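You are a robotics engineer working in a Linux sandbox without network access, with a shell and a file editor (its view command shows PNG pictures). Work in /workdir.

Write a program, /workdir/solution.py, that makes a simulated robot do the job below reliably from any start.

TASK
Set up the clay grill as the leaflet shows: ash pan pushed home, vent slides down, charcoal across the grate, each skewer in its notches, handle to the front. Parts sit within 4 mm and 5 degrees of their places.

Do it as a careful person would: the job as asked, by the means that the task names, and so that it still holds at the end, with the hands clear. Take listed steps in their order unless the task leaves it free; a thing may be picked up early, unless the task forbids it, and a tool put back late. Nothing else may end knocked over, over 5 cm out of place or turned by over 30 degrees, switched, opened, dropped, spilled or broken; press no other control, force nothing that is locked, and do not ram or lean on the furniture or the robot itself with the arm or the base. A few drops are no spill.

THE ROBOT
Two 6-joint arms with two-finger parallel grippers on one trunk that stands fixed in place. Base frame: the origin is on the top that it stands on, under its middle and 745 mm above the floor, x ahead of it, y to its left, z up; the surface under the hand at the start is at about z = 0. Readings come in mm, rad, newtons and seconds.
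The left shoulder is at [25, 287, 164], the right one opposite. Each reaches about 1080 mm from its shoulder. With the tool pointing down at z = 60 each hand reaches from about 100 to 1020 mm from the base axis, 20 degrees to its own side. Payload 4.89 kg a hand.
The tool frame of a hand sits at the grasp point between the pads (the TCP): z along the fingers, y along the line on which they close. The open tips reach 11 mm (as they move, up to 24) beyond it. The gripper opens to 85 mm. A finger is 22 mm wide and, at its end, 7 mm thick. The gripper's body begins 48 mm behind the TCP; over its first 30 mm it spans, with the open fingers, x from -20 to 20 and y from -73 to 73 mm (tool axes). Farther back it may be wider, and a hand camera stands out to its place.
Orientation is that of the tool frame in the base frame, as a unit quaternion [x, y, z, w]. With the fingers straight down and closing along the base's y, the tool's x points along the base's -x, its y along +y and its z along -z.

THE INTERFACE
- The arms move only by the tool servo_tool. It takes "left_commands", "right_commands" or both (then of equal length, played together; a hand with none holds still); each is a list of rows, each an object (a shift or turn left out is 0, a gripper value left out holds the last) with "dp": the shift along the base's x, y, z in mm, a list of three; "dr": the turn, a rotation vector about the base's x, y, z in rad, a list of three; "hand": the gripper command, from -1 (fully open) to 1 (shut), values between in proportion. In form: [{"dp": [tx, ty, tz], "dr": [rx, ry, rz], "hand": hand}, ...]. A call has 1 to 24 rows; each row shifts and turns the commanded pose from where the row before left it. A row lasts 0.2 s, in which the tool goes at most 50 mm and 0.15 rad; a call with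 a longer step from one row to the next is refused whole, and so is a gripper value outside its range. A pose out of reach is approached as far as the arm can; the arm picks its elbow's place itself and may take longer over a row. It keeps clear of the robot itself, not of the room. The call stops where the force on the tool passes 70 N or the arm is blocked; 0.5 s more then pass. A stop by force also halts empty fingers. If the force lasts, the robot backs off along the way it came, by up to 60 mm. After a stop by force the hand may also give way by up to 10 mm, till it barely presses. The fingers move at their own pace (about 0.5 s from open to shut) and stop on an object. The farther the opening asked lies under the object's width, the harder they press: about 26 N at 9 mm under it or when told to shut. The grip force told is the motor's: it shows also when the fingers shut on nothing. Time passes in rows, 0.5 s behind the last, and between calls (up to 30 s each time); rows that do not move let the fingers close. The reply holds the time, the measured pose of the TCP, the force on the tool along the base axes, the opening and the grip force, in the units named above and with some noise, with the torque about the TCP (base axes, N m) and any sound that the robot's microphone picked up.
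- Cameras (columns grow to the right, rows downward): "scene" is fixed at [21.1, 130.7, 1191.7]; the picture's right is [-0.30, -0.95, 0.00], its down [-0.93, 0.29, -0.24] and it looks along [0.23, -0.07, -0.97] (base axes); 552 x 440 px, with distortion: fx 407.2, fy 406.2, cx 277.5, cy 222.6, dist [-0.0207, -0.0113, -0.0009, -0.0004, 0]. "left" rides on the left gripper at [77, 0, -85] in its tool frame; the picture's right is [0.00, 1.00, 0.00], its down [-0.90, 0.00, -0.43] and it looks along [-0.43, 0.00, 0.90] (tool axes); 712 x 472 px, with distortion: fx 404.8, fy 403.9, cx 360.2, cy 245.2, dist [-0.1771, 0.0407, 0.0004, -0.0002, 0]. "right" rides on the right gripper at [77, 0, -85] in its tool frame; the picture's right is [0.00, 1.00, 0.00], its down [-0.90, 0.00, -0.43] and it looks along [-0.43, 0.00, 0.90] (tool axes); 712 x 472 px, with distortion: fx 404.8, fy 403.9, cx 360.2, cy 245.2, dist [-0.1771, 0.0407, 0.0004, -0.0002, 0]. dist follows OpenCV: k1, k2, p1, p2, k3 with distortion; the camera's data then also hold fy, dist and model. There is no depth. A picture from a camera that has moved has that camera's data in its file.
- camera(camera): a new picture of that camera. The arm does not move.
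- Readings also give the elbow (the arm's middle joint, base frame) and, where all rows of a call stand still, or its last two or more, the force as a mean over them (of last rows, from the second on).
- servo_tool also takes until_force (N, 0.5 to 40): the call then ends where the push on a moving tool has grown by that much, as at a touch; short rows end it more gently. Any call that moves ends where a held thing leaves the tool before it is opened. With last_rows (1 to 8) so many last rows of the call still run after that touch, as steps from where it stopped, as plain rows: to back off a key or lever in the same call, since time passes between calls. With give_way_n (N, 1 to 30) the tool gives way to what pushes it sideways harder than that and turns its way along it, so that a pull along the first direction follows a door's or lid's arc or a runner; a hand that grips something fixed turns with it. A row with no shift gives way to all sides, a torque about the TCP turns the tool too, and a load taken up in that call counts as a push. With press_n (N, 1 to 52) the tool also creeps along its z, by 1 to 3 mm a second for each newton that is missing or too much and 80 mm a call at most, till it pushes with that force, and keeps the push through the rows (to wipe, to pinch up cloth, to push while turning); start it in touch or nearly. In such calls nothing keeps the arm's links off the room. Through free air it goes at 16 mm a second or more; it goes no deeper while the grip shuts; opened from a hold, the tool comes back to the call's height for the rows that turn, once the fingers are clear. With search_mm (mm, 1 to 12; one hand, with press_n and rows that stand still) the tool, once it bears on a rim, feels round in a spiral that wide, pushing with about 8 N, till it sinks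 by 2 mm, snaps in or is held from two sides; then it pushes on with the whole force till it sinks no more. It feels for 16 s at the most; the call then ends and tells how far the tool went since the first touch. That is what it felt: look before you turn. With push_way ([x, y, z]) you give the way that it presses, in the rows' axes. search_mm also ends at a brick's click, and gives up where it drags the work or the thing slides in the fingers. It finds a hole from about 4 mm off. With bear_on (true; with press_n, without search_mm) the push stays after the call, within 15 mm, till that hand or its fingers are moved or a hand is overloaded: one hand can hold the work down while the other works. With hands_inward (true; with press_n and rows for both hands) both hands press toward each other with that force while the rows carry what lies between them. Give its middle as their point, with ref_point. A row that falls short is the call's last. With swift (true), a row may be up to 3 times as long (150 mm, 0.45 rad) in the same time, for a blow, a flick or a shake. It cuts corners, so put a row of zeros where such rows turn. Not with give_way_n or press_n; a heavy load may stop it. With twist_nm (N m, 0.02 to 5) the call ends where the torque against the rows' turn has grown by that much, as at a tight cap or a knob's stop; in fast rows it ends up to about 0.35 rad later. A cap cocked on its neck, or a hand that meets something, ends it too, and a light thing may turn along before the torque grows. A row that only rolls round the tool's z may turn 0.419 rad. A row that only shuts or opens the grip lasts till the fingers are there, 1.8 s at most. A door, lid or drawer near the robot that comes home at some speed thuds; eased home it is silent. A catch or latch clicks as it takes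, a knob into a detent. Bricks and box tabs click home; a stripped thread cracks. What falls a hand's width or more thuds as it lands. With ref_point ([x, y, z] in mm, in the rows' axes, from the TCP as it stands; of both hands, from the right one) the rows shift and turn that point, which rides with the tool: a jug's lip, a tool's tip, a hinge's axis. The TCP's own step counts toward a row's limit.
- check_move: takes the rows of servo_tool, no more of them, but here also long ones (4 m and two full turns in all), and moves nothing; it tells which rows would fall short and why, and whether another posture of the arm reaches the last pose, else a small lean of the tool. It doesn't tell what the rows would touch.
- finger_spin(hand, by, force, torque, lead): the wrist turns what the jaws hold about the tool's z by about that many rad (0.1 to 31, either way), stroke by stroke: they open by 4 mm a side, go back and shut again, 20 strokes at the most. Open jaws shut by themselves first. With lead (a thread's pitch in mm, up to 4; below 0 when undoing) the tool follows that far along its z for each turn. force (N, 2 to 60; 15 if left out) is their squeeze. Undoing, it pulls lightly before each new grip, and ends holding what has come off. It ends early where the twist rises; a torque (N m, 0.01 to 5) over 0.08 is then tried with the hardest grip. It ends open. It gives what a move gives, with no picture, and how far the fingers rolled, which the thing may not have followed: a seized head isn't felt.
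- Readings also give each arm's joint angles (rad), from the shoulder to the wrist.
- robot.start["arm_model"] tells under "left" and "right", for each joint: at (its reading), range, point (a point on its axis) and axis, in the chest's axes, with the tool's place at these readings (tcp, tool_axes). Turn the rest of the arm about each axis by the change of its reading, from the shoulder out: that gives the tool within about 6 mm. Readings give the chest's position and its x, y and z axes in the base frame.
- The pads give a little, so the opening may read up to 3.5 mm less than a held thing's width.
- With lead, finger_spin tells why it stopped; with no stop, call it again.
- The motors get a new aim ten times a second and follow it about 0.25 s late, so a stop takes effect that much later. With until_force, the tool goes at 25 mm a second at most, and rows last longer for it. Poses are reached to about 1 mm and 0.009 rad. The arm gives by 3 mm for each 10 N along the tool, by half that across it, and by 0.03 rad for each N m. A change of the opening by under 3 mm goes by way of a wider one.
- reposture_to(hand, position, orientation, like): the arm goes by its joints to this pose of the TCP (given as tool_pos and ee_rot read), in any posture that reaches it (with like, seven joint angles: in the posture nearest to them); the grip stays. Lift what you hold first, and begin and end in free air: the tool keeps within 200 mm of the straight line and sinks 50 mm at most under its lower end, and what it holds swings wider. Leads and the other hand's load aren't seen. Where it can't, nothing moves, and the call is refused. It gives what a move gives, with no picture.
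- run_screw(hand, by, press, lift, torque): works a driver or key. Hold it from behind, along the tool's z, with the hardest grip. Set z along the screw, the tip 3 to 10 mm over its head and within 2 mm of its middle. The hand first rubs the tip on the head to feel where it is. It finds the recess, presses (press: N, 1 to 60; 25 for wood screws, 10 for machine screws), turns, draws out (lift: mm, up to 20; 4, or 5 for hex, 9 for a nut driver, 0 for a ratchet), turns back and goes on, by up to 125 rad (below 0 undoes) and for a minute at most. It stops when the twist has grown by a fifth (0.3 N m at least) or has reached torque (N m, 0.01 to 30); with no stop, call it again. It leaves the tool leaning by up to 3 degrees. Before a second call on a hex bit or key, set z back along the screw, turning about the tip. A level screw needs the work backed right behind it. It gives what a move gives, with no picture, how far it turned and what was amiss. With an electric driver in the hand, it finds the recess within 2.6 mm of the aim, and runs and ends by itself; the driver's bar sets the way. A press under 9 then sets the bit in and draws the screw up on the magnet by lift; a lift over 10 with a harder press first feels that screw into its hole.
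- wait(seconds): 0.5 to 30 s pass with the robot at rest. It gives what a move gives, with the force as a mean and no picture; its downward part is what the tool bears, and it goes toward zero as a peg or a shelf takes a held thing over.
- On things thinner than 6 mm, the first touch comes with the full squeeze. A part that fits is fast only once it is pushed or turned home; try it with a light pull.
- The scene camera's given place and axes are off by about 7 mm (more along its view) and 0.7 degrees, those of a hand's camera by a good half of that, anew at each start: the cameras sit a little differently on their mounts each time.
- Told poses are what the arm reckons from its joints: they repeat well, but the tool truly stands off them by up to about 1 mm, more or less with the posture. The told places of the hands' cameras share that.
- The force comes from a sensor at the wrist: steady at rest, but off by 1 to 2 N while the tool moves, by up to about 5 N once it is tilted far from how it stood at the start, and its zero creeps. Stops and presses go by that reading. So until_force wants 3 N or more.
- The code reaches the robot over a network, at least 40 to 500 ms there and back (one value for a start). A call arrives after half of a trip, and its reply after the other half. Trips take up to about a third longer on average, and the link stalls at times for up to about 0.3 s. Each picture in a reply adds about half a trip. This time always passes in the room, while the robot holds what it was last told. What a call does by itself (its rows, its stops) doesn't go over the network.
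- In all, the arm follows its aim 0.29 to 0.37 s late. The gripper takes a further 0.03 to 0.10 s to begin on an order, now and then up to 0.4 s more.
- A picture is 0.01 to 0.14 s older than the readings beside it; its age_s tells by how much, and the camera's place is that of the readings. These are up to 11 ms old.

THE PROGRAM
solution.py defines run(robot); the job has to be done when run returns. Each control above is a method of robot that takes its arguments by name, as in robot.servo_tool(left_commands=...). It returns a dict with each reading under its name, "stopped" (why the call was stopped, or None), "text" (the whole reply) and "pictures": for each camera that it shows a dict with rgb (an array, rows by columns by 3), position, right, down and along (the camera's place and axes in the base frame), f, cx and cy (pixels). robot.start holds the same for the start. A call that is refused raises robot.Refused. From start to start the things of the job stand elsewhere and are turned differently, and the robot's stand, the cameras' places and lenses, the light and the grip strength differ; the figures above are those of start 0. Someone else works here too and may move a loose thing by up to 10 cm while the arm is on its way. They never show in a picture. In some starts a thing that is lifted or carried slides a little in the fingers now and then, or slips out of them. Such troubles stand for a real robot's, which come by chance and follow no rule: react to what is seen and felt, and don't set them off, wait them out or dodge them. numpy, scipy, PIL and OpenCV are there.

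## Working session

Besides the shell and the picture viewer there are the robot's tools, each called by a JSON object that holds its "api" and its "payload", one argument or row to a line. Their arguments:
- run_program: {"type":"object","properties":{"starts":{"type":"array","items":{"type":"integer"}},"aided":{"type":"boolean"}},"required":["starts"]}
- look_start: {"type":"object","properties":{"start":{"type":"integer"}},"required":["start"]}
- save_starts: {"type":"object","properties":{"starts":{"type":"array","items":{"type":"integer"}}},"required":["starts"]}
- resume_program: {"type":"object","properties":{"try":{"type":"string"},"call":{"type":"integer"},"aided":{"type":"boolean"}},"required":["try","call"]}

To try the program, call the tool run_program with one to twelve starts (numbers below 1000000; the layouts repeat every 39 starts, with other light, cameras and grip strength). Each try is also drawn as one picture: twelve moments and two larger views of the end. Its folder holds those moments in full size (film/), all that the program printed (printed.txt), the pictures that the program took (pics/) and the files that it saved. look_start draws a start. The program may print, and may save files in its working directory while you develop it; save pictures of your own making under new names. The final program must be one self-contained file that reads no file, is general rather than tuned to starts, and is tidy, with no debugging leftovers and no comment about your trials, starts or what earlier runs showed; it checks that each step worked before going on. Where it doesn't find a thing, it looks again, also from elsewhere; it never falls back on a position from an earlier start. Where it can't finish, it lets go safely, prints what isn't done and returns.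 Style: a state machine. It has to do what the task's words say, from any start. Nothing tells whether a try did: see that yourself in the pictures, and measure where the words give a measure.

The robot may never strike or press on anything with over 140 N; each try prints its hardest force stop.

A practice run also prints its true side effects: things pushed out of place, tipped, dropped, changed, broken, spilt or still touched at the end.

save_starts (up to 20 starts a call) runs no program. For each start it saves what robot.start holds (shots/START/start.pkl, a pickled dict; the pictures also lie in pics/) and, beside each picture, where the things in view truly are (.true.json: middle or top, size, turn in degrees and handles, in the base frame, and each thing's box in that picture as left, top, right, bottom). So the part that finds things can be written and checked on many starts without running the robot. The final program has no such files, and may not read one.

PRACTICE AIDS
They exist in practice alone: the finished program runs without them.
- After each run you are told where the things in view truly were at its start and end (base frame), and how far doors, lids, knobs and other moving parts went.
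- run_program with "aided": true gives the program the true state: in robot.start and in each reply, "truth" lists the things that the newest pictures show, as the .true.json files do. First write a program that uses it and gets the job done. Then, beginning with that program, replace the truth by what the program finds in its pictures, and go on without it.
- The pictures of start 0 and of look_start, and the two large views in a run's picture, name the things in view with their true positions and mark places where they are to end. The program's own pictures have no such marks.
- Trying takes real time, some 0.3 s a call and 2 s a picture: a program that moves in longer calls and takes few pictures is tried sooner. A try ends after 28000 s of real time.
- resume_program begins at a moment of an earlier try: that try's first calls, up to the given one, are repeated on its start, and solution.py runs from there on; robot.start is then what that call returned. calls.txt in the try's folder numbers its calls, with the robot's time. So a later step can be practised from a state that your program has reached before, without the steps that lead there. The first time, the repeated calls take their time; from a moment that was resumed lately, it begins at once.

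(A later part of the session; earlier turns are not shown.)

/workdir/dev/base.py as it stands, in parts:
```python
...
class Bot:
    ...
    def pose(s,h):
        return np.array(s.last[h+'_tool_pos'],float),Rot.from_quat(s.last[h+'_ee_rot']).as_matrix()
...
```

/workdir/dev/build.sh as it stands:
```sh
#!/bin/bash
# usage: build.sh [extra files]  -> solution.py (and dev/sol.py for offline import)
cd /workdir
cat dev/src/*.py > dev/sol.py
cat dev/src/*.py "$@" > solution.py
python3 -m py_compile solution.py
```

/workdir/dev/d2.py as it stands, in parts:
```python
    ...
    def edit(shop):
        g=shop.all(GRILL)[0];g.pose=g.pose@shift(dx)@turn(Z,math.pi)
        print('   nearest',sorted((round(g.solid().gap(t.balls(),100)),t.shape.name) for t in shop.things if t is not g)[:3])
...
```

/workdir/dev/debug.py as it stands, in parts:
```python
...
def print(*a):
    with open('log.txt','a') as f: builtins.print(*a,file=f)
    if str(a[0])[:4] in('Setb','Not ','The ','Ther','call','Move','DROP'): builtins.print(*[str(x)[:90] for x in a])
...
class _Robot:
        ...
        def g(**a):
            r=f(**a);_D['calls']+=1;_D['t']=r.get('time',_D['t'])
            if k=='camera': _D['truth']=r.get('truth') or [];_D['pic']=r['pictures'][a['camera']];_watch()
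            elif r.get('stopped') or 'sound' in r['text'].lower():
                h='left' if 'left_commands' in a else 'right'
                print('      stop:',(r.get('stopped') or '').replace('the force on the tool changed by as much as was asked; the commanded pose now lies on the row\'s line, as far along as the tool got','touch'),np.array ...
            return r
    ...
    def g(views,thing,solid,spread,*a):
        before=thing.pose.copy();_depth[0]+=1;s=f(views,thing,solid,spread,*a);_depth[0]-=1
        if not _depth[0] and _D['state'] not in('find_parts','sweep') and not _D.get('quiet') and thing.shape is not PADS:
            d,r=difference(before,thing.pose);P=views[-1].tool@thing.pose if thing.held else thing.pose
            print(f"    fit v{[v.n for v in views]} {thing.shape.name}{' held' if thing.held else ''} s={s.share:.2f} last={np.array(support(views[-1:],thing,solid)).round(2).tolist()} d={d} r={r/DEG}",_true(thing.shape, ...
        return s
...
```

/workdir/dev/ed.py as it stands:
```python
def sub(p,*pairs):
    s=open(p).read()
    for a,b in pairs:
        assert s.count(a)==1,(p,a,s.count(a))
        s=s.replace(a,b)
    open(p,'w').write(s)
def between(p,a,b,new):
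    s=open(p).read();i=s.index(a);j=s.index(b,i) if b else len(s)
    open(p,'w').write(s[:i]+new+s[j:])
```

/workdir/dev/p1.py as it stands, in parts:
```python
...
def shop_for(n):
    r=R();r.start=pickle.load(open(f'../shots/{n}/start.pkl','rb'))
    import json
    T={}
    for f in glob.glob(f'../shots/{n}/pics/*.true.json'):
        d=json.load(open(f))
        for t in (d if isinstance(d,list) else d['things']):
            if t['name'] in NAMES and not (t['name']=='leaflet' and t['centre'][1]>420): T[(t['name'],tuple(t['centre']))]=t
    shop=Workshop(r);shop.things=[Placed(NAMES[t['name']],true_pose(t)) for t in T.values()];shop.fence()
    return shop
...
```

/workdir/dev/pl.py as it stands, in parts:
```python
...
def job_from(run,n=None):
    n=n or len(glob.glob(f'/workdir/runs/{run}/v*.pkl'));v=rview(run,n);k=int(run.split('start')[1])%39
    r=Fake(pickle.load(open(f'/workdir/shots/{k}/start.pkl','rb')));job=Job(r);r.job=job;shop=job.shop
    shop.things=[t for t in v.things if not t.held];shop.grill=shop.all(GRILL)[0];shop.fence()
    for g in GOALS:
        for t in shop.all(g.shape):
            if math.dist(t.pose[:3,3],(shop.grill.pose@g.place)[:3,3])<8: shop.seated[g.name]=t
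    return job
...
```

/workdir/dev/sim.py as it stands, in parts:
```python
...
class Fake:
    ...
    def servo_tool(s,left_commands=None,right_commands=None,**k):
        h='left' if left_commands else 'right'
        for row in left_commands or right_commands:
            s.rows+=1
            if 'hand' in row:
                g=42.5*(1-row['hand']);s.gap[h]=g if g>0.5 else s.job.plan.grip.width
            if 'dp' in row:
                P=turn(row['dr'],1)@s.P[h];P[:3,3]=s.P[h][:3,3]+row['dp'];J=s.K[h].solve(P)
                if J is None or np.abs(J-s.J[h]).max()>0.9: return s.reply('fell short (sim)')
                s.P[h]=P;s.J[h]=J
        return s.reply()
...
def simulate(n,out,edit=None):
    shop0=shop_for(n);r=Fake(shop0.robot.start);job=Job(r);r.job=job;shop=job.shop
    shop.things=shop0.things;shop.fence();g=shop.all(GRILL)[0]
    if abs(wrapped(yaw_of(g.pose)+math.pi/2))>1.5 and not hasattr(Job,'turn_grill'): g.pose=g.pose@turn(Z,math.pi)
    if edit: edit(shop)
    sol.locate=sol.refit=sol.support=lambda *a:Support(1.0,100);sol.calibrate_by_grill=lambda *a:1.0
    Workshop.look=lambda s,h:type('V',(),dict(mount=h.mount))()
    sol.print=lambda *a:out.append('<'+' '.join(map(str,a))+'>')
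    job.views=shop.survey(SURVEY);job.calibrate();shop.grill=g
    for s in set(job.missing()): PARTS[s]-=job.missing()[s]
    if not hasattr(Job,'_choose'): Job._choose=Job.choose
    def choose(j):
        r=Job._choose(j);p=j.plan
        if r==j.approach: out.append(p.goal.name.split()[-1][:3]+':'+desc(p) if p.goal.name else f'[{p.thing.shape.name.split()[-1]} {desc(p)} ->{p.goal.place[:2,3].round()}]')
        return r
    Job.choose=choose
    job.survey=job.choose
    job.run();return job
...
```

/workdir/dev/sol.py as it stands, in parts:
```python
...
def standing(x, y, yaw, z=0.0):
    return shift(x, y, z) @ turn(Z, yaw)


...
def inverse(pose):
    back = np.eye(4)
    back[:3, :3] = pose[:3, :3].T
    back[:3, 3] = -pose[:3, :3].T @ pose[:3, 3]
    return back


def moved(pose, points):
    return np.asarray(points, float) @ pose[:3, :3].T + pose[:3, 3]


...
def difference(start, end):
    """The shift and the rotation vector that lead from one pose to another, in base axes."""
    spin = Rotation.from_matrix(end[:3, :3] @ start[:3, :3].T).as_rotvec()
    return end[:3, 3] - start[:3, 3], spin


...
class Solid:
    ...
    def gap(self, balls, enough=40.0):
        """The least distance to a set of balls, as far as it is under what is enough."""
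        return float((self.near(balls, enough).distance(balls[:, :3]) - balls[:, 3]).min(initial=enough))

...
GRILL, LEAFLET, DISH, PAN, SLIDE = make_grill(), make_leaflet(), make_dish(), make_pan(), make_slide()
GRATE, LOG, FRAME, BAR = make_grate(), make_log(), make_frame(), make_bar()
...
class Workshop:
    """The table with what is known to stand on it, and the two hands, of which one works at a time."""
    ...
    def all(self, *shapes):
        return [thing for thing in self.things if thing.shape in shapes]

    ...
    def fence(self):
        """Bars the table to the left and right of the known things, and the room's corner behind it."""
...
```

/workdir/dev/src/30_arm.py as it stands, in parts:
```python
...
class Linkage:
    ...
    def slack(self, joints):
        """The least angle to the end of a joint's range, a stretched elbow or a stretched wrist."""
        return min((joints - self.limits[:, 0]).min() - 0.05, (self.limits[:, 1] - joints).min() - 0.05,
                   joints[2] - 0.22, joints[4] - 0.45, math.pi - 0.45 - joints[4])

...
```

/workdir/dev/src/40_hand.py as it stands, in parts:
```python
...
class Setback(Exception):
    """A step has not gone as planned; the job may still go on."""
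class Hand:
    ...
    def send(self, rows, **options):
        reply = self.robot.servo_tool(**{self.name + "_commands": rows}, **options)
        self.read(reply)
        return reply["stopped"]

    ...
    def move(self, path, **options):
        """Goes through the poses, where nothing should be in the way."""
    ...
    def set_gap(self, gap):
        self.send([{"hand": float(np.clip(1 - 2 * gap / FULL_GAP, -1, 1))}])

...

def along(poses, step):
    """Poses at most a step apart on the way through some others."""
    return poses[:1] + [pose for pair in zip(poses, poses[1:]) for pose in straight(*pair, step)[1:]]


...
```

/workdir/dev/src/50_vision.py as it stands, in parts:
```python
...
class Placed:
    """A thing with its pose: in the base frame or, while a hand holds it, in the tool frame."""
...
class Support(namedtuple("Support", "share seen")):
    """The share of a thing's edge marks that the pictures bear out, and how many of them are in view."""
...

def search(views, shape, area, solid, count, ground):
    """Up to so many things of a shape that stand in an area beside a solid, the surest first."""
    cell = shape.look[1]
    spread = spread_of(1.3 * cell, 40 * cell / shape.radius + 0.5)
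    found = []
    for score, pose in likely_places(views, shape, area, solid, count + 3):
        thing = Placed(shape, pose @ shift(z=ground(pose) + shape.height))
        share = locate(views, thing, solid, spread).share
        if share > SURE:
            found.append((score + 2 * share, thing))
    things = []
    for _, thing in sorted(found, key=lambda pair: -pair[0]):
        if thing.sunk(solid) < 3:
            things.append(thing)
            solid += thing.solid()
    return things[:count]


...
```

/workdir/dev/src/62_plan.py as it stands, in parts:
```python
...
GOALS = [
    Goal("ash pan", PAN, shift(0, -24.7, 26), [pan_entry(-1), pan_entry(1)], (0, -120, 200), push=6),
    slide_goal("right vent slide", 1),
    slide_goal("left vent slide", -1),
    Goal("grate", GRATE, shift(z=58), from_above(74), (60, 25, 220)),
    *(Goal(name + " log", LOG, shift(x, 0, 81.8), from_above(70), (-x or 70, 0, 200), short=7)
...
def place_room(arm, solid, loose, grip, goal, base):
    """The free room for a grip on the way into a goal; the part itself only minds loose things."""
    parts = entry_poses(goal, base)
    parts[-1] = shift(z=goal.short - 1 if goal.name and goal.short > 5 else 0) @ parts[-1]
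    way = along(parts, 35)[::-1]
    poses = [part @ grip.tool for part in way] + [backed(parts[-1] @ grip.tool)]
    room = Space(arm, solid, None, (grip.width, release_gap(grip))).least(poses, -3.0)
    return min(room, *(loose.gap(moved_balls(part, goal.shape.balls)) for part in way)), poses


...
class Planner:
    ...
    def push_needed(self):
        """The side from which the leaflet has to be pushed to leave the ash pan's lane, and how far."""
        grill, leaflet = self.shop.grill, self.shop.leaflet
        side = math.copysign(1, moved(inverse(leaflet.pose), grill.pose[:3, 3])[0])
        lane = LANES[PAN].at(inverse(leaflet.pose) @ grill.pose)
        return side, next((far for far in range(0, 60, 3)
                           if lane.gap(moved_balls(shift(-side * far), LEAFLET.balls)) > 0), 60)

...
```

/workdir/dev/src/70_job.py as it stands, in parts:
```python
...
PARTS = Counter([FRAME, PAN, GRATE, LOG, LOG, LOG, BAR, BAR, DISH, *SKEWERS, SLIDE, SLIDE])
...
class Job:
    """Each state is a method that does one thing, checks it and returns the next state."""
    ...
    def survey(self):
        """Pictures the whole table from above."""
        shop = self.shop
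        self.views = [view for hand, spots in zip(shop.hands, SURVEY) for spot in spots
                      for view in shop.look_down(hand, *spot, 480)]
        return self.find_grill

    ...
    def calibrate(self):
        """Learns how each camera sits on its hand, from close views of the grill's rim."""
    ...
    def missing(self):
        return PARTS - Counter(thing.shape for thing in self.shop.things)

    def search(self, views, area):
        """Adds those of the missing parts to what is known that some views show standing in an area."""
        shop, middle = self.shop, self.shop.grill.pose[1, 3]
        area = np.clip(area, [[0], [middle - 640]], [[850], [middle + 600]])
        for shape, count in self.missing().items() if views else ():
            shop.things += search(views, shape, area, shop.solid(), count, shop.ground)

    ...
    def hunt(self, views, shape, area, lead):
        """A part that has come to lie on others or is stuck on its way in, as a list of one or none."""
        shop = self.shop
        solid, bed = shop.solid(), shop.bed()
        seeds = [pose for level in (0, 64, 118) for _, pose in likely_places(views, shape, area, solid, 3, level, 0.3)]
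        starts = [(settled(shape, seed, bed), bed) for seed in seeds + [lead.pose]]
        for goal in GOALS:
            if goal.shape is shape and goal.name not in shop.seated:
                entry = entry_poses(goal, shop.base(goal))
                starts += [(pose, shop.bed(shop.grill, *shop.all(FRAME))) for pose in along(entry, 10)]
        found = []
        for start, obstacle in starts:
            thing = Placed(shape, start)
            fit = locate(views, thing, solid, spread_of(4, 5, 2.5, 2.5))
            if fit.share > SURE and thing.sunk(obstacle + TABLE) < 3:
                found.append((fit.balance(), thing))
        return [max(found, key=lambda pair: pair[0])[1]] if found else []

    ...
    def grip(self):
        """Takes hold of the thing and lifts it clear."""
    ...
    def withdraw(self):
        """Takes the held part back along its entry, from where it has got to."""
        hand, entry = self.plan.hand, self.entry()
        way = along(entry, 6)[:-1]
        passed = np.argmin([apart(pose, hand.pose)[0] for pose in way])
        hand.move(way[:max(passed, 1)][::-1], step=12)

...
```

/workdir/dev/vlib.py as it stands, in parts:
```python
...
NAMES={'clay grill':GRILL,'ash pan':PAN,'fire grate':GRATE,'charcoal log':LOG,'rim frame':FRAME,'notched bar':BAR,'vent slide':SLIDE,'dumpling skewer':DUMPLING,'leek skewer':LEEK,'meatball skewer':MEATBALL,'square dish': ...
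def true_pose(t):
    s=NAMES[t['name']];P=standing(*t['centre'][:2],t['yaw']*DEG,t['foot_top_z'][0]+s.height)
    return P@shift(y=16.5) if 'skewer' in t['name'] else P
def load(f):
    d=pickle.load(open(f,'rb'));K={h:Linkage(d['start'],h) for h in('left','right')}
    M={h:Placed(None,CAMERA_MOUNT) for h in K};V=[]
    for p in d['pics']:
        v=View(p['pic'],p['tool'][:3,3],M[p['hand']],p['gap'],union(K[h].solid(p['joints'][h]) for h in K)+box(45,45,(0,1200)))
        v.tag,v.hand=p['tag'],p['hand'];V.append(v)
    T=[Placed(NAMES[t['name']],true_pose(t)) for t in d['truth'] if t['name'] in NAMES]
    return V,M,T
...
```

```bash
cd /workdir/dev; python3 - <<'E'
from ed import *
sub('src/40_hand.py',('def along(poses, step):','def stepwise(poses, step):'))
sub('src/62_plan.py',('along(parts, 35)','stepwise(parts, 35)'))
sub('src/70_job.py',('along(entry, 10)','stepwise(entry, 10)'),('along(entry, 6)','stepwise(entry, 6)'),('+= search(views','+= find_standing(views'))
sub('src/50_vision.py',('def search(views','def find_standing(views'))
sub('p1.py',("shop.things=[Placed(NAMES[t['name']],true_pose(t)) for t in T.values()];shop.fence()","shop.things=[Placed(NAMES[t['name']],true_pose(t)) for t in T.values()];shop.grill,shop.leaflet=shop.all(GRILL)[0],shop.all(LEAFLET)[0];shop.fence()"))
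between('sim.py','    shop.things=shop0.things','    if not hasattr(Job','''    shop.things=shop0.things;shop.grill,shop.leaflet=shop0.grill,shop0.leaflet;shop.fence()
    if edit: edit(shop)
    sol.locate=sol.refit=sol.support=lambda *a:Support(1.0,100);sol.calibrate_by_grill=lambda *a:1.0
    Workshop.look=lambda s,h:type('V',(),dict(mount=h.mount))()
    sol.print=lambda *a:out.append('<'+' '.join(map(str,a))+'>')
    job.survey();job.calibrate();job.surveyed=True
    for s in set(job.missing()): PARTS[s]-=job.missing()[s]
''')
sub('sim.py',("        if r==j.approach:","        if r==j.make_room: out.append(f'push{j.planner.push_needed()}')\n        if r==j.approach:"),
("s.gap[h]=g if g>0.5 else s.job.plan.grip.width","s.gap[h]=g if g>0.5 or not s.job.plan else s.job.plan.grip.width"),
("if J is None or","if J is None or s.K[h].slack(J)<-0.05 or"))
sub('pl.py',("shop.grill=shop.all(GRILL)[0];shop.fence()","shop.grill=shop.all(GRILL)[0];shop.leaflet=shop.all(LEAFLET)[0];shop.fence();job.surveyed=True"))
E
cat > drops.py <<'E'


# ---- practice drops
_rng=np.random.default_rng(int(abs(_time.time()))%100000)
_dropped=set()
DROP_CHANCE={PAN:0.3,GRATE:0.4,FRAME:0.4}
_carry=Job.carry
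def _carry2(job):
    p=job.plan
    if not p.goal.name or p.goal.name in _dropped: return _carry(job)
    _dropped.add(p.goal.name)
    if _rng.random()>DROP_CHANCE.get(p.goal.shape,0.5): return _carry(job)
    hand=p.hand;legs=[];move=hand.move
    hand.move=lambda path,**k:legs.append(path)
    try: _carry(job)
    finally: del hand.move
    path=stepwise([hand.aim]+[q for l in legs for q in l],40)
    k=max(2,int(round(_rng.random()**0.7*(len(path)-1))))
    if k>2: hand.move(path[1:k-1])
    rows=[dict(dp=a.tolist(),dr=b.tolist(),hand=float(np.clip(1-2*(p.grip.width+25)/85,-1,1))) for a,b in (difference(*q) for q in zip(path[k-2:k],path[k-1:k+1]))]
    hand.send(rows);hand.set_gap(0)
    P=hand.pose@hand.load.pose
    print('DROP',p.goal.name,f'{k}/{len(path)-1}',moved(inverse(job.shop.grill.pose),P[:3,3]).round())
    raise Setback('dropped')
Job.carry=_carry2
E
./build.sh; cd /workdir/dev; export OMP_NUM_THREADS=1; (python3 sim.py 0 19 38 $(seq 1 18) > sim0.txt 2>&1 &) ; python3 sim.py $(seq 20 37) > sim1.txt 2>&1; sleep 45; cat sim0.txt sim1.txt | cut -c1-260
```

```text
0 22 2142 push(1.0, 21) pan:r22/5 sli:l0/8 sli:r25/3 gra:l20/5 log:r0/3 log:l0/3 log:r0/4 fra:r0/6 bar:r0/4 bar:l0/4 ske:r15/10 [skewer r20/11 ->[ 480. -449.]] ske:r20/4 ske:r15/10 OK
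19 10 1201 push(1.0, 12) pan:l18/5 sli:l25/3 sli:l0/11 gra:l10/3 log:r0/3 [log l30/8 ->[ 240. -120.]] log:l0/3 <The middle log is not to be seen.> <Not done: middle log, rim frame, back bar, front bar, dumpling skewer, leek skewer, meatball skewer>
38 20 1965 push(1.0, 12) [pan r10/11 ->[ 640. -294.]] pan:r30/4 sli:r0/8 sli:r25/5 gra:r0/2 log:r0/3 log:r0/3 log:r20/5 fra:r0/6 bar:l0/4 bar:r0/4 ske:r20/4 ske:r20/4 ske:r20/4 OK
1 19 1704 pan:l30/4 sli:l25/3 sli:r0/7 gra:l10/3 log:l0/3 log:r10/5 log:r30/6 fra:l0/6 bar:l0/4 bar:l0/4 ske:l20/4 ske:l10/6 ske:l20/4 OK
2 6 1092 pan:l22/4 sli:l0/11 sli:r25/3 gra:l10/3 log:l0/3 log:l20/14 <The middle log is not to be seen.> <Not done: middle log, rim frame, back bar, front bar, dumpling skewer, leek skewer, meatball skewer>
3 7 1187 pan:r26/5 sli:l0/8 sli:r25/3 gra:l0/2 log:r20/7 log:r20/8 <The middle log is not to be seen.> <Not done: middle log, rim frame, back bar, front bar, dumpling skewer, leek skewer, meatball skewer>
4 20 1919 pan:l22/4 sli:r25/3 sli:r10/4 gra:l20/4 log:l0/3 log:r0/3 log:r10/4 fra:l0/6 bar:l0/4 bar:l0/4 ske:r10/7 ske:l10/6 ske:l10/5 OK
5 20 2090 pan:r30/4 sli:l25/3 [slide l0/10 ->[ 560. -193.]] sli:r25/3 gra:r10/3 log:l0/3 log:r10/5 log:r20/5 fra:l0/6 bar:r0/4 bar:l0/4 ske:l10/5 ske:l10/6 ske:l20/4 OK
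6 5 1015 pan:r15/11 sli:l0/8 sli:r25/3 gra:l20/4 log:r10/5 <The right log is not to be seen.> <Not done: right log, middle log, rim frame, back bar, front bar, dumpling skewer, leek skewer, meatball skewer>
7 21 1918 pan:r30/4 sli:l25/3 sli:r0/9 gra:r0/6 log:l0/3 log:l0/3 log:r20/5 fra:l0/6 bar:l0/4 bar:l0/4 ske:l10/5 ske:l10/6 ske:l10/5 OK
8 10 1142 pan:l30/4 [slide l0/10 ->[ 520. -149.]] sli:l25/3 sli:l20/5 gra:l20/4 log:l0/3 log:l0/7 <The middle log is not to be seen.> <Not done: middle log, rim frame, back bar, front bar, dumpling skewer, leek skewer, meatball skewer>
9 19 2186 pan:r30/4 sli:l0/11 sli:r10/6 gra:l0/2 log:r0/3 log:r20/7 [log r30/11 ->[ 280. -440.]] log:r20/5 fra:r0/6 bar:r0/4 bar:l0/4 ske:l10/6 ske:r10/7 ske:l10/5 OK
10 19 1933 pan:l30/4 sli:l10/10 sli:r25/3 gra:l10/3 log:l0/3 log:l0/3 log:r10/5 fra:l0/6 bar:l0/4 bar:r0/4 ske:l10/5 ske:r20/7 ske:l20/4 OK
11 21 1947 pan:r30/4 sli:l10/7 sli:l25/3 gra:l20/6 log:l0/3 log:r0/3 log:r30/6 fra:l0/6 bar:r0/4 bar:l0/4 ske:l10/5 ske:l10/6 ske:l10/5 OK
12 23 2240 [pan l0/11 ->[280.  29.]] pan:r30/4 sli:l25/3 sli:r25/3 gra:r10/3 log:r0/3 log:r0/3 log:l10/8 fra:l0/6 bar:r0/4 bar:l0/4 ske:l0/7 ske:l0/8 ske:r20/5 OK
13 21 1672 pan:l22/4 sli:l25/3 sli:l25/3 gra:l10/3 log:l0/3 log:r0/3 log:r20/5 fra:l0/6 bar:l0/4 bar:l0/4 ske:l20/4 ske:l20/11 ske:l20/4 OK
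20 22 2046 pan:l10/7 sli:r25/3 sli:l10/5 gra:l20/4 log:r0/3 log:r0/3 [log r45/10 ->[ 240. -183.]] log:r0/3 fra:l0/6 bar:r0/4 bar:l0/4 ske:l10/5 ske:l10/6 ske:l10/5 OK
21 7 962 pan:l30/4 sli:l25/3 sli:l20/3 gra:l10/3 log:l20/13 <The right log is not to be seen.> <Not done: right log, middle log, rim frame, back bar, front bar, dumpling skewer, leek skewer, meatball skewer>
22 20 1917 pan:l22/4 sli:l25/3 sli:l10/4 gra:r30/6 log:r0/3 log:l10/5 log:r10/4 fra:l0/6 bar:r0/4 bar:l0/4 ske:l20/8 ske:r20/5 ske:r10/5 OK
23 24 2145 [log r0/4 ->[600. -45.]] pan:l22/4 sli:l0/11 sli:r25/3 gra:l10/3 log:r0/3 log:r10/5 log:r10/4 fra:l0/6 bar:r0/4 bar:l0/4 ske:l10/5 ske:r20/5 ske:l10/5 OK
24 19 1881 pan:l10/6 sli:l25/3 sli:l0/13 gra:l10/3 log:l0/3 log:r0/3 log:l20/13 fra:l0/6 bar:l0/4 bar:r0/5 ske:l10/6 ske:l30/11 ske:l0/7 OK
25 17 1953 pan:l30/4 sli:l25/3 sli:r10/4 gra:l0/2 log:l0/3 log:r0/3 log:l30/11 fra:l0/6 bar:l0/4 bar:l0/4 ske:l10/5 ske:l10/6 ske:l10/5 OK
26 21 2162 pan:r22/6 sli:l25/3 sli:r10/7 gra:l10/3 log:r0/3 log:r10/5 [log r30/10 ->[ 280. -386.]] log:r10/4 fra:r0/6 bar:r0/4 bar:l0/4 ske:l10/5 ske:r10/7 ske:l10/5 OK
27 19 1903 pan:l22/5 sli:l0/10 sli:r25/3 gra:l20/4 log:r0/3 log:r0/3 log:r20/5 fra:l0/6 bar:r0/4 bar:l0/4 ske:l10/5 ske:l0/8 ske:l10/5 OK
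28 23 1939 pan:l26/4 sli:l25/3 sli:l20/6 gra:l20/4 log:l0/3 log:l0/3 log:r0/3 fra:l0/6 bar:l0/4 bar:r0/4 ske:l20/4 [skewer r20/11 ->[ 440. -427.]] ske:r20/4 ske:l20/4 OK
29 18 2219 pan:l10/14 sli:r25/3 sli:r10/8 gra:r0/2 log:r0/3 [log l30/10 ->[ 280. -415.]] log:r10/5 [log r30/9 ->[ 240. -615.]] log:r0/3 fra:r0/6 bar:r0/4 bar:r0/4 ske:r20/4 ske:r0/9 ske:r10/4 OK
30 17 2016 pan:r26/4 sli:l0/10 sli:r25/3 gra:l0/2 log:r0/3 log:r10/4 log:r10/4 fra:r0/6 bar:r0/4 bar:l0/4 ske:l10/5 ske:l10/6 ske:l10/5 OK
31 22 2020 pan:l22/5 [slide l0/10 ->[ 440. -186.]] sli:l25/3 sli:r20/4 gra:l20/4 log:l0/3 log:r0/3 log:r10/4 fra:r0/6 bar:r0/4 bar:l0/4 ske:l10/5 ske:r20/6 ske:l10/5 OK
Traceback (most recent call last):
  File "/workdir/dev/sim.py", line 52, in <module>
    out=[];t0=time.time();PARTS.clear();PARTS.update(P0);job=simulate(n,out)
                                                             ~~~~~~~~^^^^^^^
  File "/workdir/dev/sim.py", line 32, in simulate
    shop0=shop_for(n);r=Fake(shop0.robot.start);job=Job(r);r.job=job;shop=job.shop
  File "/workdir/dev/p1.py", line 11, in shop_for
    shop=Workshop(r);shop.things=[Placed(NAMES[t['name']],true_pose(t)) for t in T.values()];shop.grill,shop.leaflet=shop.all(GRILL)[0],shop.all(LEAFLET)[0];shop.fence()
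                                                                                                                                        ~~~~~~~~~~~~~~~~~^^^
IndexError: list index out of range
```

```bash
cd /workdir/dev; python3 - <<'E'
from ed import *
sub('p1.py',("for t in T.values()];shop.grill","for t in T.values()]\n    if not shop.all(LEAFLET): shop.things.append(Placed(LEAFLET,standing(*(shop.all(GRILL)[0].pose[:2,3]+(204,263)),-math.pi/2)))\n    shop.grill"))
sub('sim.py',("    for s in set(job.missing()): PARTS[s]-=job.missing()[s]\n","    for s,k in job.missing().items():\n        PARTS[s]-=k\n        for g in [g for g in GOALS if g.shape is s][-k:]: shop.seated[g.name]=Placed(s,shop.grill.pose@g.place)\n"))
E
tail -5 sim0.txt | cut -c1-250; OMP_NUM_THREADS=1 python3 sim.py 32 33 34 35 36 37 | cut -c1-250; ./build.sh dev/debug.py
```

```text
10 19 1933 pan:l30/4 sli:l10/10 sli:r25/3 gra:l10/3 log:l0/3 log:l0/3 log:r10/5 fra:l0/6 bar:l0/4 bar:r0/4 ske:l10/5 ske:r20/7 ske:l20/4 OK
11 21 1947 pan:r30/4 sli:l10/7 sli:l25/3 gra:l20/6 log:l0/3 log:r0/3 log:r30/6 fra:l0/6 bar:r0/4 bar:l0/4 ske:l10/5 ske:l10/6 ske:l10/5 OK
12 23 2240 [pan l0/11 ->[280.  29.]] pan:r30/4 sli:l25/3 sli:r25/3 gra:r10/3 log:r0/3 log:r0/3 log:l10/8 fra:l0/6 bar:r0/4 bar:l0/4 ske:l0/7 ske:l0/8 ske:r20/5 OK
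13 21 1672 pan:l22/4 sli:l25/3 sli:l25/3 gra:l10/3 log:l0/3 log:r0/3 log:r20/5 fra:l0/6 bar:l0/4 bar:l0/4 ske:l20/4 ske:l20/11 ske:l20/4 OK
14 15 2115 pan:l10/14 sli:r0/8 sli:r25/3 gra:r0/2 log:r0/3 log:r10/5 log:r30/6 fra:r0/6 bar:r0/4 bar:l0/4 ske:r20/5 ske:r0/10 ske:r20/4 OK
32 13 1310 pan:l10/6 sli:r25/3 sli:r20/4 gra:l20/4 log:l0/3 log:r0/3 log:r10/4 fra:r0/6 bar:r0/4 <There is no way to bring the front bar to its place.> <Not done: front bar, dumpling skewer, leek skewer, meatball skewer>
33 22 1777 pan:l30/4 sli:l25/3 sli:l25/4 gra:l10/3 log:r0/3 log:l0/3 log:r0/3 fra:l0/6 bar:r0/4 bar:l0/4 ske:l20/4 ske:l20/5 ske:l20/4 OK
34 23 2544 [pan r10/17 ->[ 280. -201.]] pan:l22/8 sli:r25/3 sli:r25/3 gra:r0/2 log:r0/3 log:r20/8 [log r30/10 ->[ 280. -441.]] log:r10/4 fra:r0/6 bar:r0/4 bar:r0/4 ske:r20/4 ske:r20/4 ske:r0/8 OK
35 15 1947 pan:l18/5 sli:l0/10 sli:r25/3 gra:l30/6 log:l0/3 log:r0/3 log:r20/5 fra:l0/6 bar:r12/5 bar:l0/6 ske:l10/5 ske:r20/5 ske:l20/4 OK
36 19 1930 pan:r22/6 sli:r25/3 sli:l10/4 gra:l20/4 log:l0/3 log:r0/3 log:r10/4 fra:l0/6 bar:r0/4 bar:l0/4 ske:l20/4 ske:l20/5 ske:r20/4 OK
37 24 2095 [log l0/4 ->[600.  27.]] pan:l18/6 sli:l0/10 sli:r25/3 gra:l20/5 log:l0/3 log:l0/3 fra:l0/6 bar:r0/4 bar:l0/4 ske:l0/7 [skewer l0/13 ->[ 560. -333.]] ske:r20/4 ske:r20/4 OK
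```

{"api": "run_program", "payload": {
  "starts": [0,19,37,38,3,9,23,29],
  "aided": true
}}

```text
start 0: the program ran to its end; ended at 965 s after 515 calls; force stops 0; side effects: none; picture: runs/019_start0/film.png
truly, at the start (base frame, mm): clay grill middle [445.0, -33.0, 58.0], turned 81.0 degrees; ash pan middle [262.0, -55.0, 15.0], turned -90.0 degrees; fire grate middle [204.0, 316.0, 11.0], turned -94.0 degrees; charcoal log middle [112.0, 114.0, 18.0], turned -3.0 degrees; charcoal log middle [104.0, -136.0, 18.0], turned -131.0 degrees; charcoal log middle [195.0, -212.0, 18.0], turned -174.0 degrees; vent slide middle [335.0, -239.0, 22.0], turned -97.0 degrees; vent slide middle [434.0, -221.0, 22.0], turned 110.0 degrees; rim frame middle [372.0, 269.0, 13.0], turned 92.0 degrees; notched bar middle [518.0, 331.0, 8.0], turned -91.0 degrees; notched bar middle [615.0, -309.0, 8.0], turned -108.0 degrees; dumpling skewer middle [318.0, -376.0, 18.0], turned -86.0 degrees; leek skewer middle [341.0, -484.0, 12.0], turned -119.0 degrees; meatball skewer middle [315.0, -324.0, 18.0], turned -86.0 degrees; leaflet middle [649.0, 230.0, 133.0], turned -90.0 degrees; square dish middle [319.0, -376.0, 6.0], turned -86.0 degrees
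truly, at the end (base frame, mm): clay grill middle [444.0, -33.0, 58.0], turned 82.0 degrees; ash pan middle [470.0, -37.0, 41.0], turned 82.0 degrees; fire grate middle [445.0, -32.0, 69.0], turned 82.0 degrees; charcoal log middle [454.0, 33.0, 82.0], turned 81.0 degrees; charcoal log middle [437.0, -98.0, 82.0], turned -98.0 degrees; charcoal log middle [444.0, -32.0, 82.0], turned -98.0 degrees; vent slide middle [424.0, -172.0, 52.0], turned -98.0 degrees; vent slide middle [464.0, 107.0, 52.0], turned 82.0 degrees; rim frame middle [444.0, -37.0, 121.0], turned 81.0 degrees; notched bar middle [497.0, -47.0, 133.0], turned -99.0 degrees; notched bar middle [389.0, -30.0, 133.0], turned -98.0 degrees; dumpling skewer middle [452.0, -106.0, 132.0], turned 81.0 degrees; leek skewer middle [462.0, -41.0, 135.0], turned 81.0 degrees; meatball skewer middle [472.0, 23.0, 139.0], turned 81.0 degrees; pine panel middle [401.0, 700.0, 78.0], turned -90.0 degrees; pine panel middle [357.0, 700.0, 78.0], turned -90.0 degrees
Moved: the right vent slide lies 7 mm and 5 degrees off its place
Setback: the fingers have met something before the vent slide
Setback: the vent slide stays 51 mm short of its place
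Setback: the right vent slide is not seen in its place
Moved: the left log lies 17 mm and 3 degrees off its place
Moved: the right log lies 16 mm and 4 degrees off its place
Moved: the middle log lies 17 mm and 2 degrees off its place
Moved: the rim frame lies 5 mm and 3 degrees off its place
Moved: the back bar lies 6 mm and 3 degrees off its place
Moved: the front bar lies 5 mm and 3 degrees off its place
Moved: the meatball skewer lies 9 mm and 2 degrees off its place
There is no way to bring the left log to its place.
Not done: right vent slide, left log, right log, middle log, rim frame, back bar, front ba
calls 515 pics 114 time 965.0 cpu 89.757012676

start 19: the program ran to its end; ended at 933 s after 473 calls; force stops 0; side effects: none; picture: runs/019_start19/film.png
truly, at the start (base frame, mm): clay grill middle [479.0, 33.0, 58.0], turned 71.0 degrees; ash pan middle [261.0, 6.0, 15.0], turned -93.0 degrees; fire grate middle [209.0, 259.0, 11.0], turned -118.0 degrees; charcoal log middle [222.0, -183.0, 18.0], turned -61.0 degrees; charcoal log middle [65.0, -232.0, 18.0], turned -38.0 degrees; vent slide middle [383.0, -155.0, 22.0], turned -89.0 degrees; vent slide middle [514.0, -160.0, 22.0], turned 108.0 degrees; rim frame middle [422.0, 343.0, 13.0], turned -95.0 degrees; notched bar middle [565.0, 369.0, 8.0], turned -97.0 degrees; notched bar middle [664.0, -206.0, 8.0], turned -110.0 degrees; dumpling skewer middle [425.0, -315.0, 18.0], turned -90.0 degrees; leek skewer middle [529.0, -468.0, 11.0], turned 85.0 degrees; meatball skewer middle [425.0, -263.0, 18.0], turned -90.0 degrees; leaflet middle [699.0, 280.0, 133.0], turned -90.0 degrees; square dish middle [427.0, -315.0, 6.0], turned -90.0 degrees
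truly, at the end (base frame, mm): clay grill middle [479.0, 33.0, 58.0], turned 71.0 degrees; ash pan middle [503.0, 24.0, 41.0], turned 71.0 degrees; fire grate middle [478.0, 34.0, 69.0], turned -109.0 degrees; charcoal log middle [458.0, -29.0, 82.0], turned -109.0 degrees; charcoal log middle [499.0, 96.0, 82.0], turned -109.0 degrees; charcoal log middle [478.0, 34.0, 82.0], turned 72.0 degrees; vent slide middle [434.0, -100.0, 52.0], turned -109.0 degrees; rim frame middle [479.0, 34.0, 116.0], turned -109.0 degrees; notched bar middle [530.0, 17.0, 127.0], turned -109.0 degrees; notched bar middle [427.0, 52.0, 127.0], turned -109.0 degrees; dumpling skewer middle [471.0, -32.0, 130.0], turned 71.0 degrees; leek skewer middle [494.0, 30.0, 130.0], turned 71.0 degrees; meatball skewer middle [515.0, 92.0, 130.0], turned 71.0 degrees
Setback: the left hand stopped on its way: stopped in row 8 (left hand): the held thing left the to
Setback: the right hand stopped on its way: stopped in row 6 (right hand): the held thing left the 
Setback: the meatball skewer is not where it was seen
The grill is set up.
calls 473 pics 109 time 933.0 cpu 69.41048676

start 37: the program ran to its end; ended at 995 s after 472 calls; force stops 0; side effects: none; picture: runs/019_start37/film.png
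truly, at the start (base frame, mm): clay grill middle [450.0, 19.0, 58.0], turned -88.0 degrees; ash pan middle [239.0, 123.0, 15.0], turned 170.0 degrees; fire grate middle [209.0, 335.0, 11.0], turned 94.0 degrees; charcoal log middle [296.0, -43.0, 18.0], turned 146.0 degrees; charcoal log middle [131.0, -126.0, 18.0], turned 173.0 degrees; vent slide middle [280.0, -172.0, 22.0], turned -71.0 degrees; vent slide middle [473.0, -165.0, 22.0], turned 104.0 degrees; rim frame middle [449.0, 323.0, 13.0], turned -91.0 degrees; notched bar middle [552.0, 325.0, 8.0], turned -93.0 degrees; notched bar middle [647.0, -134.0, 8.0], turned 98.0 degrees; dumpling skewer middle [386.0, -315.0, 18.0], turned -102.0 degrees; leek skewer middle [373.0, -422.0, 12.0], turned 109.0 degrees; meatball skewer middle [397.0, -264.0, 18.0], turned -102.0 degrees; square dish middle [387.0, -315.0, 6.0], turned -102.0 degrees; leaflet middle [687.0, 303.0, 133.0], turned -92.0 degrees
truly, at the end (base frame, mm): clay grill middle [450.0, 19.0, 58.0], turned -88.0 degrees; ash pan middle [425.0, 18.0, 41.0], turned -88.0 degrees; fire grate middle [450.0, 19.0, 69.0], turned -88.0 degrees; charcoal log middle [453.0, -48.0, 82.0], turned 93.0 degrees; charcoal log middle [451.0, 18.0, 82.0], turned 93.0 degrees; charcoal log middle [447.0, 86.0, 82.0], turned -87.0 degrees; vent slide middle [445.0, 160.0, 52.0], turned 92.0 degrees; vent slide middle [456.0, -121.0, 52.0], turned -88.0 degrees; rim frame middle [449.0, 19.0, 116.0], turned -87.0 degrees; notched bar middle [394.0, 16.0, 127.0], turned -87.0 degrees; notched bar middle [504.0, 22.0, 127.0], turned 93.0 degrees; dumpling skewer middle [433.0, 83.0, 130.0], turned -87.0 degrees; leek skewer middle [433.0, 19.0, 130.0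], turned -87.0 degrees; meatball skewer middle [437.0, -48.0, 130.0], turned -88.0 degrees
Moved: the ash pan lies 7 mm and 4 degrees off its place
The grill is set up.
calls 472 pics 103 time 994.6 cpu 70.458277637

start 38: the program ran to its end; ended at 774 s after 424 calls; force stops 0; side effects: none; picture: runs/019_start38/film.png
truly, at the start (base frame, mm): clay grill middle [470.0, -285.0, 58.0], turned 90.0 degrees; ash pan middle [266.0, -208.0, 15.0], turned -62.0 degrees; fire grate middle [188.0, 46.0, 11.0], turned -64.0 degrees; charcoal log middle [200.0, -682.0, 18.0], turned 64.0 degrees; charcoal log middle [292.0, -595.0, 18.0], turned -91.0 degrees; charcoal log middle [255.0, -497.0, 18.0], turned 21.0 degrees; vent slide middle [315.0, -383.0, 22.0], turned -104.0 degrees; vent slide middle [432.0, -480.0, 22.0], turned 96.0 degrees; rim frame middle [416.0, 70.0, 13.0], turned -103.0 degrees; notched bar middle [546.0, -10.0, 8.0], turned -87.0 degrees; notched bar middle [611.0, -609.0, 8.0], turned 81.0 degrees; dumpling skewer middle [450.0, -604.0, 18.0], turned -88.0 degrees; leek skewer middle [425.0, -768.0, 11.0], turned -60.0 degrees; meatball skewer middle [448.0, -552.0, 18.0], turned -88.0 degrees; leaflet middle [690.0, 7.0, 133.0], turned -92.0 degrees; square dish middle [451.0, -604.0, 6.0], turned -88.0 degrees
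truly, at the end (base frame, mm): clay grill middle [470.0, -285.0, 58.0], turned 90.0 degrees; ash pan middle [495.0, -284.0, 41.0], turned 90.0 degrees; fire grate middle [469.0, -284.0, 69.0], turned -90.0 degrees; charcoal log middle [469.0, -219.0, 82.0], turned 90.0 degrees; charcoal log middle [472.0, -353.0, 82.0], turned -90.0 degrees; charcoal log middle [470.0, -283.0, 82.0], turned 90.0 degrees; vent slide middle [470.0, -426.0, 52.0], turned -90.0 degrees; vent slide middle [470.0, -144.0, 52.0], turned 90.0 degrees; rim frame middle [470.0, -284.0, 116.0], turned -90.0 degrees; notched bar middle [415.0, -284.0, 127.0], turned -90.0 degrees; notched bar middle [524.0, -283.0, 127.0], turned 90.0 degrees; dumpling skewer middle [486.0, -350.0, 130.0], turned 90.0 degrees; leek skewer middle [485.0, -285.0, 130.0], turned -89.0 degrees; meatball skewer middle [486.0, -218.0, 130.0], turned 90.0 degrees
Setback: the left hand stopped on its way: stopped in row 6 (left hand): the force on the tool chan
Setback: the left hand stopped on its way: stopped in row 6 (left hand): the force on the tool chan
Setback: the left hand stopped on its way: stopped in row 6 (left hand): the force on the tool chan
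Setback: the left hand stopped on its way: stopped in row 6 (left hand): the force on the tool chan
Moved: the left log lies 8 mm and 9 degrees off its place
Moved: the middle log lies 7 mm and 2 degrees off its place
Not done: left log, middle log
calls 424 pics 93 time 774.0 cpu 59.396920567

start 3: the program ran to its end; ended at 962 s after 471 calls; force stops 0; side effects: none; picture: runs/019_start3/film.png
truly, at the start (base frame, mm): clay grill middle [445.0, -158.0, 58.0], turned -87.0 degrees; ash pan middle [236.0, -131.0, 15.0], turned 17.0 degrees; fire grate middle [179.0, 98.0, 11.0], turned -111.0 degrees; charcoal log middle [264.0, -442.0, 18.0], turned 14.0 degrees; charcoal log middle [217.0, -331.0, 18.0], turned -41.0 degrees; vent slide middle [315.0, -283.0, 22.0], turned -85.0 degrees; vent slide middle [485.0, -360.0, 22.0], turned 108.0 degrees; rim frame middle [368.0, 167.0, 13.0], turned -87.0 degrees; notched bar middle [522.0, 151.0, 8.0], turned -88.0 degrees; notched bar middle [670.0, -415.0, 8.0], turned -128.0 degrees; dumpling skewer middle [428.0, -547.0, 18.0], turned -72.0 degrees; leek skewer middle [444.0, -596.0, 16.0], turned -72.0 degrees; meatball skewer middle [412.0, -497.0, 18.0], turned -72.0 degrees; square dish middle [429.0, -546.0, 6.0], turned -72.0 degrees; leaflet middle [691.0, 53.0, 133.0], turned -88.0 degrees
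truly, at the end (base frame, mm): clay grill middle [445.0, -158.0, 58.0], turned -87.0 degrees; ash pan middle [420.0, -158.0, 41.0], turned -87.0 degrees; fire grate middle [447.0, -158.0, 69.0], turned -87.0 degrees; charcoal log middle [448.0, -225.0, 82.0], turned -88.0 degrees; charcoal log middle [442.0, -93.0, 82.0], turned -87.0 degrees; charcoal log middle [445.0, -158.0, 82.0], turned -88.0 degrees; vent slide middle [451.0, -299.0, 52.0], turned -87.0 degrees; vent slide middle [438.0, -17.0, 52.0], turned 93.0 degrees; rim frame middle [446.0, -158.0, 116.0], turned -87.0 degrees; notched bar middle [391.0, -161.0, 127.0], turned -87.0 degrees; notched bar middle [500.0, -156.0, 127.0], turned -87.0 degrees; dumpling skewer middle [427.0, -93.0, 130.0], turned -87.0 degrees; leek skewer middle [429.0, -159.0, 130.0], turned -87.0 degrees; meatball skewer middle [433.0, -226.0, 130.0], turned -87.0 degrees; pine panel middle [406.0, 550.0, 78.0], turned -90.0 degrees; maple panel middle [355.0, 550.0, 78.0], turned -90.0 degrees
Moved: the ash pan lies 13 mm and 5 degrees off its place
Setback: the ash pan is not where it was seen
Moved: the ash pan lies 14 mm and 6 degrees off its place
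Setback: the ash pan is not where it was seen
Moved: the ash pan lies 13 mm and 4 degrees off its place
Setback: the ash pan is not where it was seen
The grill is set up.
calls 471 pics 115 time 962.3 cpu 100.254562094

start 9: the program ran to its end; ended at 810 s after 427 calls; force stops 0; side effects: none; picture: runs/019_start9/film.png
truly, at the start (base frame, mm): clay grill middle [463.0, -75.0, 58.0], turned -92.0 degrees; ash pan middle [251.0, -63.0, 15.0], turned -70.0 degrees; fire grate middle [205.0, 207.0, 11.0], turned -57.0 degrees; charcoal log middle [279.0, -266.0, 18.0], turned -20.0 degrees; charcoal log middle [156.0, -257.0, 18.0], turned -55.0 degrees; charcoal log middle [203.0, -402.0, 18.0], turned 54.0 degrees; vent slide middle [358.0, -268.0, 22.0], turned 3.0 degrees; vent slide middle [489.0, -246.0, 22.0], turned 77.0 degrees; rim frame middle [395.0, 208.0, 13.0], turned -89.0 degrees; notched bar middle [561.0, 137.0, 8.0], turned -89.0 degrees; notched bar middle [628.0, -211.0, 8.0], turned 78.0 degrees; dumpling skewer middle [427.0, -434.0, 18.0], turned -92.0 degrees; leek skewer middle [424.0, -486.0, 16.0], turned -92.0 degrees; meatball skewer middle [429.0, -382.0, 18.0], turned -92.0 degrees; leaflet middle [688.0, 147.0, 133.0], turned -89.0 degrees; square dish middle [428.0, -434.0, 6.0], turned -92.0 degrees
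truly, at the end (base frame, mm): clay grill middle [463.0, -75.0, 58.0], turned -92.0 degrees; ash pan middle [438.0, -74.0, 41.0], turned -92.0 degrees; fire grate middle [464.0, -74.0, 69.0], turned -92.0 degrees; charcoal log middle [465.0, -8.0, 82.0], turned 88.0 degrees; charcoal log middle [462.0, -140.0, 82.0], turned -92.0 degrees; charcoal log middle [464.0, -73.0, 82.0], turned 88.0 degrees; vent slide middle [445.0, 233.0, 13.0], turned -137.0 degrees; vent slide middle [459.0, -215.0, 52.0], turned -92.0 degrees; rim frame middle [463.0, -75.0, 116.0], turned -92.0 degrees; notched bar middle [408.0, -73.0, 127.0], turned -92.0 degrees; notched bar middle [518.0, -76.0, 127.0], turned 88.0 degrees; dumpling skewer middle [450.0, -8.0, 130.0], turned -91.0 degrees; leek skewer middle [448.0, -75.0, 130.0], turned -92.0 degrees; meatball skewer middle [446.0, -140.0, 130.0], turned -92.0 degrees; pine panel middle [406.0, 650.0, 78.0], turned -90.0 degrees; maple panel middle [355.0, 650.0, 78.0], turned -90.0 degrees
Moved: the ash pan lies 9 mm and 6 degrees off its place
The grill is set up.
calls 427 pics 95 time 809.9 cpu 54.220329503

start 23: the program ran to its end; ended at 743 s after 400 calls; force stops 0; side effects: kg meatball broken; picture: runs/019_start23/film.png
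truly, at the start (base frame, mm): clay grill middle [452.0, -38.0, 58.0], turned -92.0 degrees; ash pan middle [282.0, -3.0, 15.0], turned -94.0 degrees; fire grate middle [269.0, 384.0, 11.0], turned 80.0 degrees; charcoal log middle [279.0, -145.0, 18.0], turned -57.0 degrees; charcoal log middle [169.0, -221.0, 18.0], turned 173.0 degrees; charcoal log middle [263.0, -389.0, 18.0], turned -84.0 degrees; vent slide middle [327.0, -231.0, 22.0], turned -57.0 degrees; vent slide middle [434.0, -215.0, 22.0], turned 107.0 degrees; rim frame middle [436.0, 301.0, 13.0], turned -90.0 degrees; notched bar middle [568.0, 255.0, 8.0], turned -86.0 degrees; notched bar middle [635.0, -165.0, 8.0], turned -110.0 degrees; dumpling skewer middle [426.0, -365.0, 18.0], turned -90.0 degrees; leek skewer middle [441.0, -498.0, 11.0], turned 42.0 degrees; meatball skewer middle [426.0, -313.0, 18.0], turned -90.0 degrees; leaflet middle [696.0, 250.0, 133.0], turned -89.0 degrees; square dish middle [427.0, -365.0, 6.0], turned -90.0 degrees
truly, at the end (base frame, mm): clay grill middle [452.0, -38.0, 58.0], turned -92.0 degrees; ash pan middle [427.0, -37.0, 41.0], turned -92.0 degrees; fire grate middle [452.0, -38.0, 69.0], turned 88.0 degrees; charcoal log middle [456.0, 28.0, 82.0], turned 88.0 degrees; charcoal log middle [452.0, -38.0, 82.0], turned 88.0 degrees; charcoal log middle [450.0, -104.0, 82.0], turned -92.0 degrees; vent slide middle [457.0, 103.0, 52.0], turned 88.0 degrees; vent slide middle [447.0, -179.0, 52.0], turned -92.0 degrees; rim frame middle [453.0, -38.0, 116.0], turned -92.0 degrees; notched bar middle [399.0, -36.0, 127.0], turned -92.0 degrees; notched bar middle [509.0, -39.0, 127.0], turned -92.0 degrees; dumpling skewer middle [437.0,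 28.0, 130.0], turned -92.0 degrees; leek skewer middle [435.0, -36.0, 130.0], turned -92.0 degrees; meatball skewer middle [431.0, -104.0, 130.0], turned -92.0 degrees
The grill is set up.
calls 400 pics 89 time 742.6 cpu 58.64092998

start 29: the program crashed; ended at 416 s after 75 calls; force stops 0; side effects: none; picture: runs/019_start29/film.png
truly, at the start (base frame, mm): clay grill middle [480.0, -286.0, 58.0], turned -89.0 degrees; ash pan middle [273.0, -270.0, 15.0], turned -104.0 degrees; fire grate middle [256.0, -44.0, 11.0], turned -102.0 degrees; charcoal log middle [242.0, -431.0, 18.0], turned -157.0 degrees; charcoal log middle [124.0, -540.0, 18.0], turned 134.0 degrees; charcoal log middle [204.0, -678.0, 18.0], turned -89.0 degrees; vent slide middle [330.0, -447.0, 22.0], turned -60.0 degrees; vent slide middle [432.0, -477.0, 22.0], turned 117.0 degrees; rim frame middle [425.0, 62.0, 13.0], turned -91.0 degrees; notched bar middle [551.0, 143.0, 8.0], turned 90.0 degrees; notched bar middle [666.0, -385.0, 8.0], turned -73.0 degrees; dumpling skewer middle [422.0, -609.0, 18.0], turned -85.0 degrees; leek skewer middle [438.0, -712.0, 12.0], turned -134.0 degrees; meatball skewer middle [417.0, -557.0, 18.0], turned -85.0 degrees; leaflet middle [699.0, -20.0, 133.0], turned -90.0 degrees
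truly, at the end (base frame, mm): clay grill middle [480.0, -286.0, 58.0], turned -89.0 degrees; ash pan middle [273.0, -270.0, 15.0], turned -104.0 degrees; fire grate middle [256.0, -44.0, 11.0], turned -102.0 degrees; charcoal log middle [242.0, -431.0, 18.0], turned -157.0 degrees; charcoal log middle [124.0, -540.0, 18.0], turned 134.0 degrees; charcoal log middle [204.0, -678.0, 18.0], turned -89.0 degrees; vent slide middle [330.0, -447.0, 22.0], turned -60.0 degrees; vent slide middle [432.0, -477.0, 22.0], turned 117.0 degrees; rim frame middle [425.0, 62.0, 13.0], turned -91.0 degrees; notched bar middle [551.0, 143.0, 8.0], turned 90.0 degrees; notched bar middle [666.0, -385.0, 8.0], turned -73.0 degrees; dumpling skewer middle [422.0, -609.0, 18.0], turned -85.0 degrees; leek skewer middle [438.0, -712.0, 12.0], turned -134.0 degrees; meatball skewer middle [417.0, -557.0, 18.0], turned -85.0 degrees; maple panel middle [355.0, 450.0, 78.0], turned -90.0 degrees; pine panel middle [406.0, 450.0, 78.0], turned -90.0 degrees
Traceback (most recent call last):
  File "solution.py", line 2194, in run
    _D['job']=Job(_Robot(robot));_D['job'].run();print('calls',_D['calls'],'pics',_D['n'],'time',_D['t'],'cpu',_time.process_time())
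                                 ~~~~~~~~~~~~~^^
  File "solution.py", line 1670, in run
    state = state()
  File "solution.py", line 2167, in g
    known=[id(t) for t in job.shop.things];_D['state']=name;t0=_time.process_time();r=f(job);p=job.plan
                                                                                      ~^^^^^
  File "solution.py", line 1696, in find_grill
    calibrate_by_pads(self.views_of(hand))
    ~~~~~~~~~~~~~~~~~^^^^^^^^^^^^^^^^^^^^^
  File "solution.py", line 1095, in calibrate_by_pads
    views[0].mount.correct(np.r_[-pads.pose[:3, 3], 0, 0, 0])
    ~~~~~^^^
IndexError: list index out of range
```

```bash
cd /workdir
cd runs; cat 019_start29/log.txt | cut -c1-200 | head -20; head -40 019_start29/calls.txt | cut -c1-160
```

```text
1 3.3 s servo_tool
2 9.1 s servo_tool
3 10.3 s servo_tool
4 42.5 s servo_tool
5 45.4 s servo_tool
6 50.4 s servo_tool
7 55.8 s servo_tool
8 59.7 s servo_tool
9 65.9 s servo_tool
10 70.8 s servo_tool
11 76.0 s servo_tool
12 80.1 s servo_tool
13 86.6 s servo_tool
14 91.7 s servo_tool
15 97.0 s servo_tool
16 100.9 s servo_tool
17 107.2 s servo_tool
18 112.0 s servo_tool
19 117.2 s servo_tool
20 121.1 s servo_tool
21 127.3 s servo_tool
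22 132.1 s servo_tool
23 137.1 s servo_tool
24 140.7 s servo_tool
25 146.8 s servo_tool
26 151.6 s servo_tool
27 156.8 s servo_tool
28 160.7 s servo_tool
29 166.8 s servo_tool
30 171.5 s servo_tool
31 176.6 s servo_tool
32 180.6 s servo_tool
33 186.9 s servo_tool
34 192.2 s servo_tool
35 197.7 s servo_tool
36 202.1 s servo_tool
37 208.6 s servo_tool
38 214.0 s servo_tool
39 219.6 s servo_tool
40 224.1 s servo_toolcat: 019_start29/log.txt: No such file or directory
```

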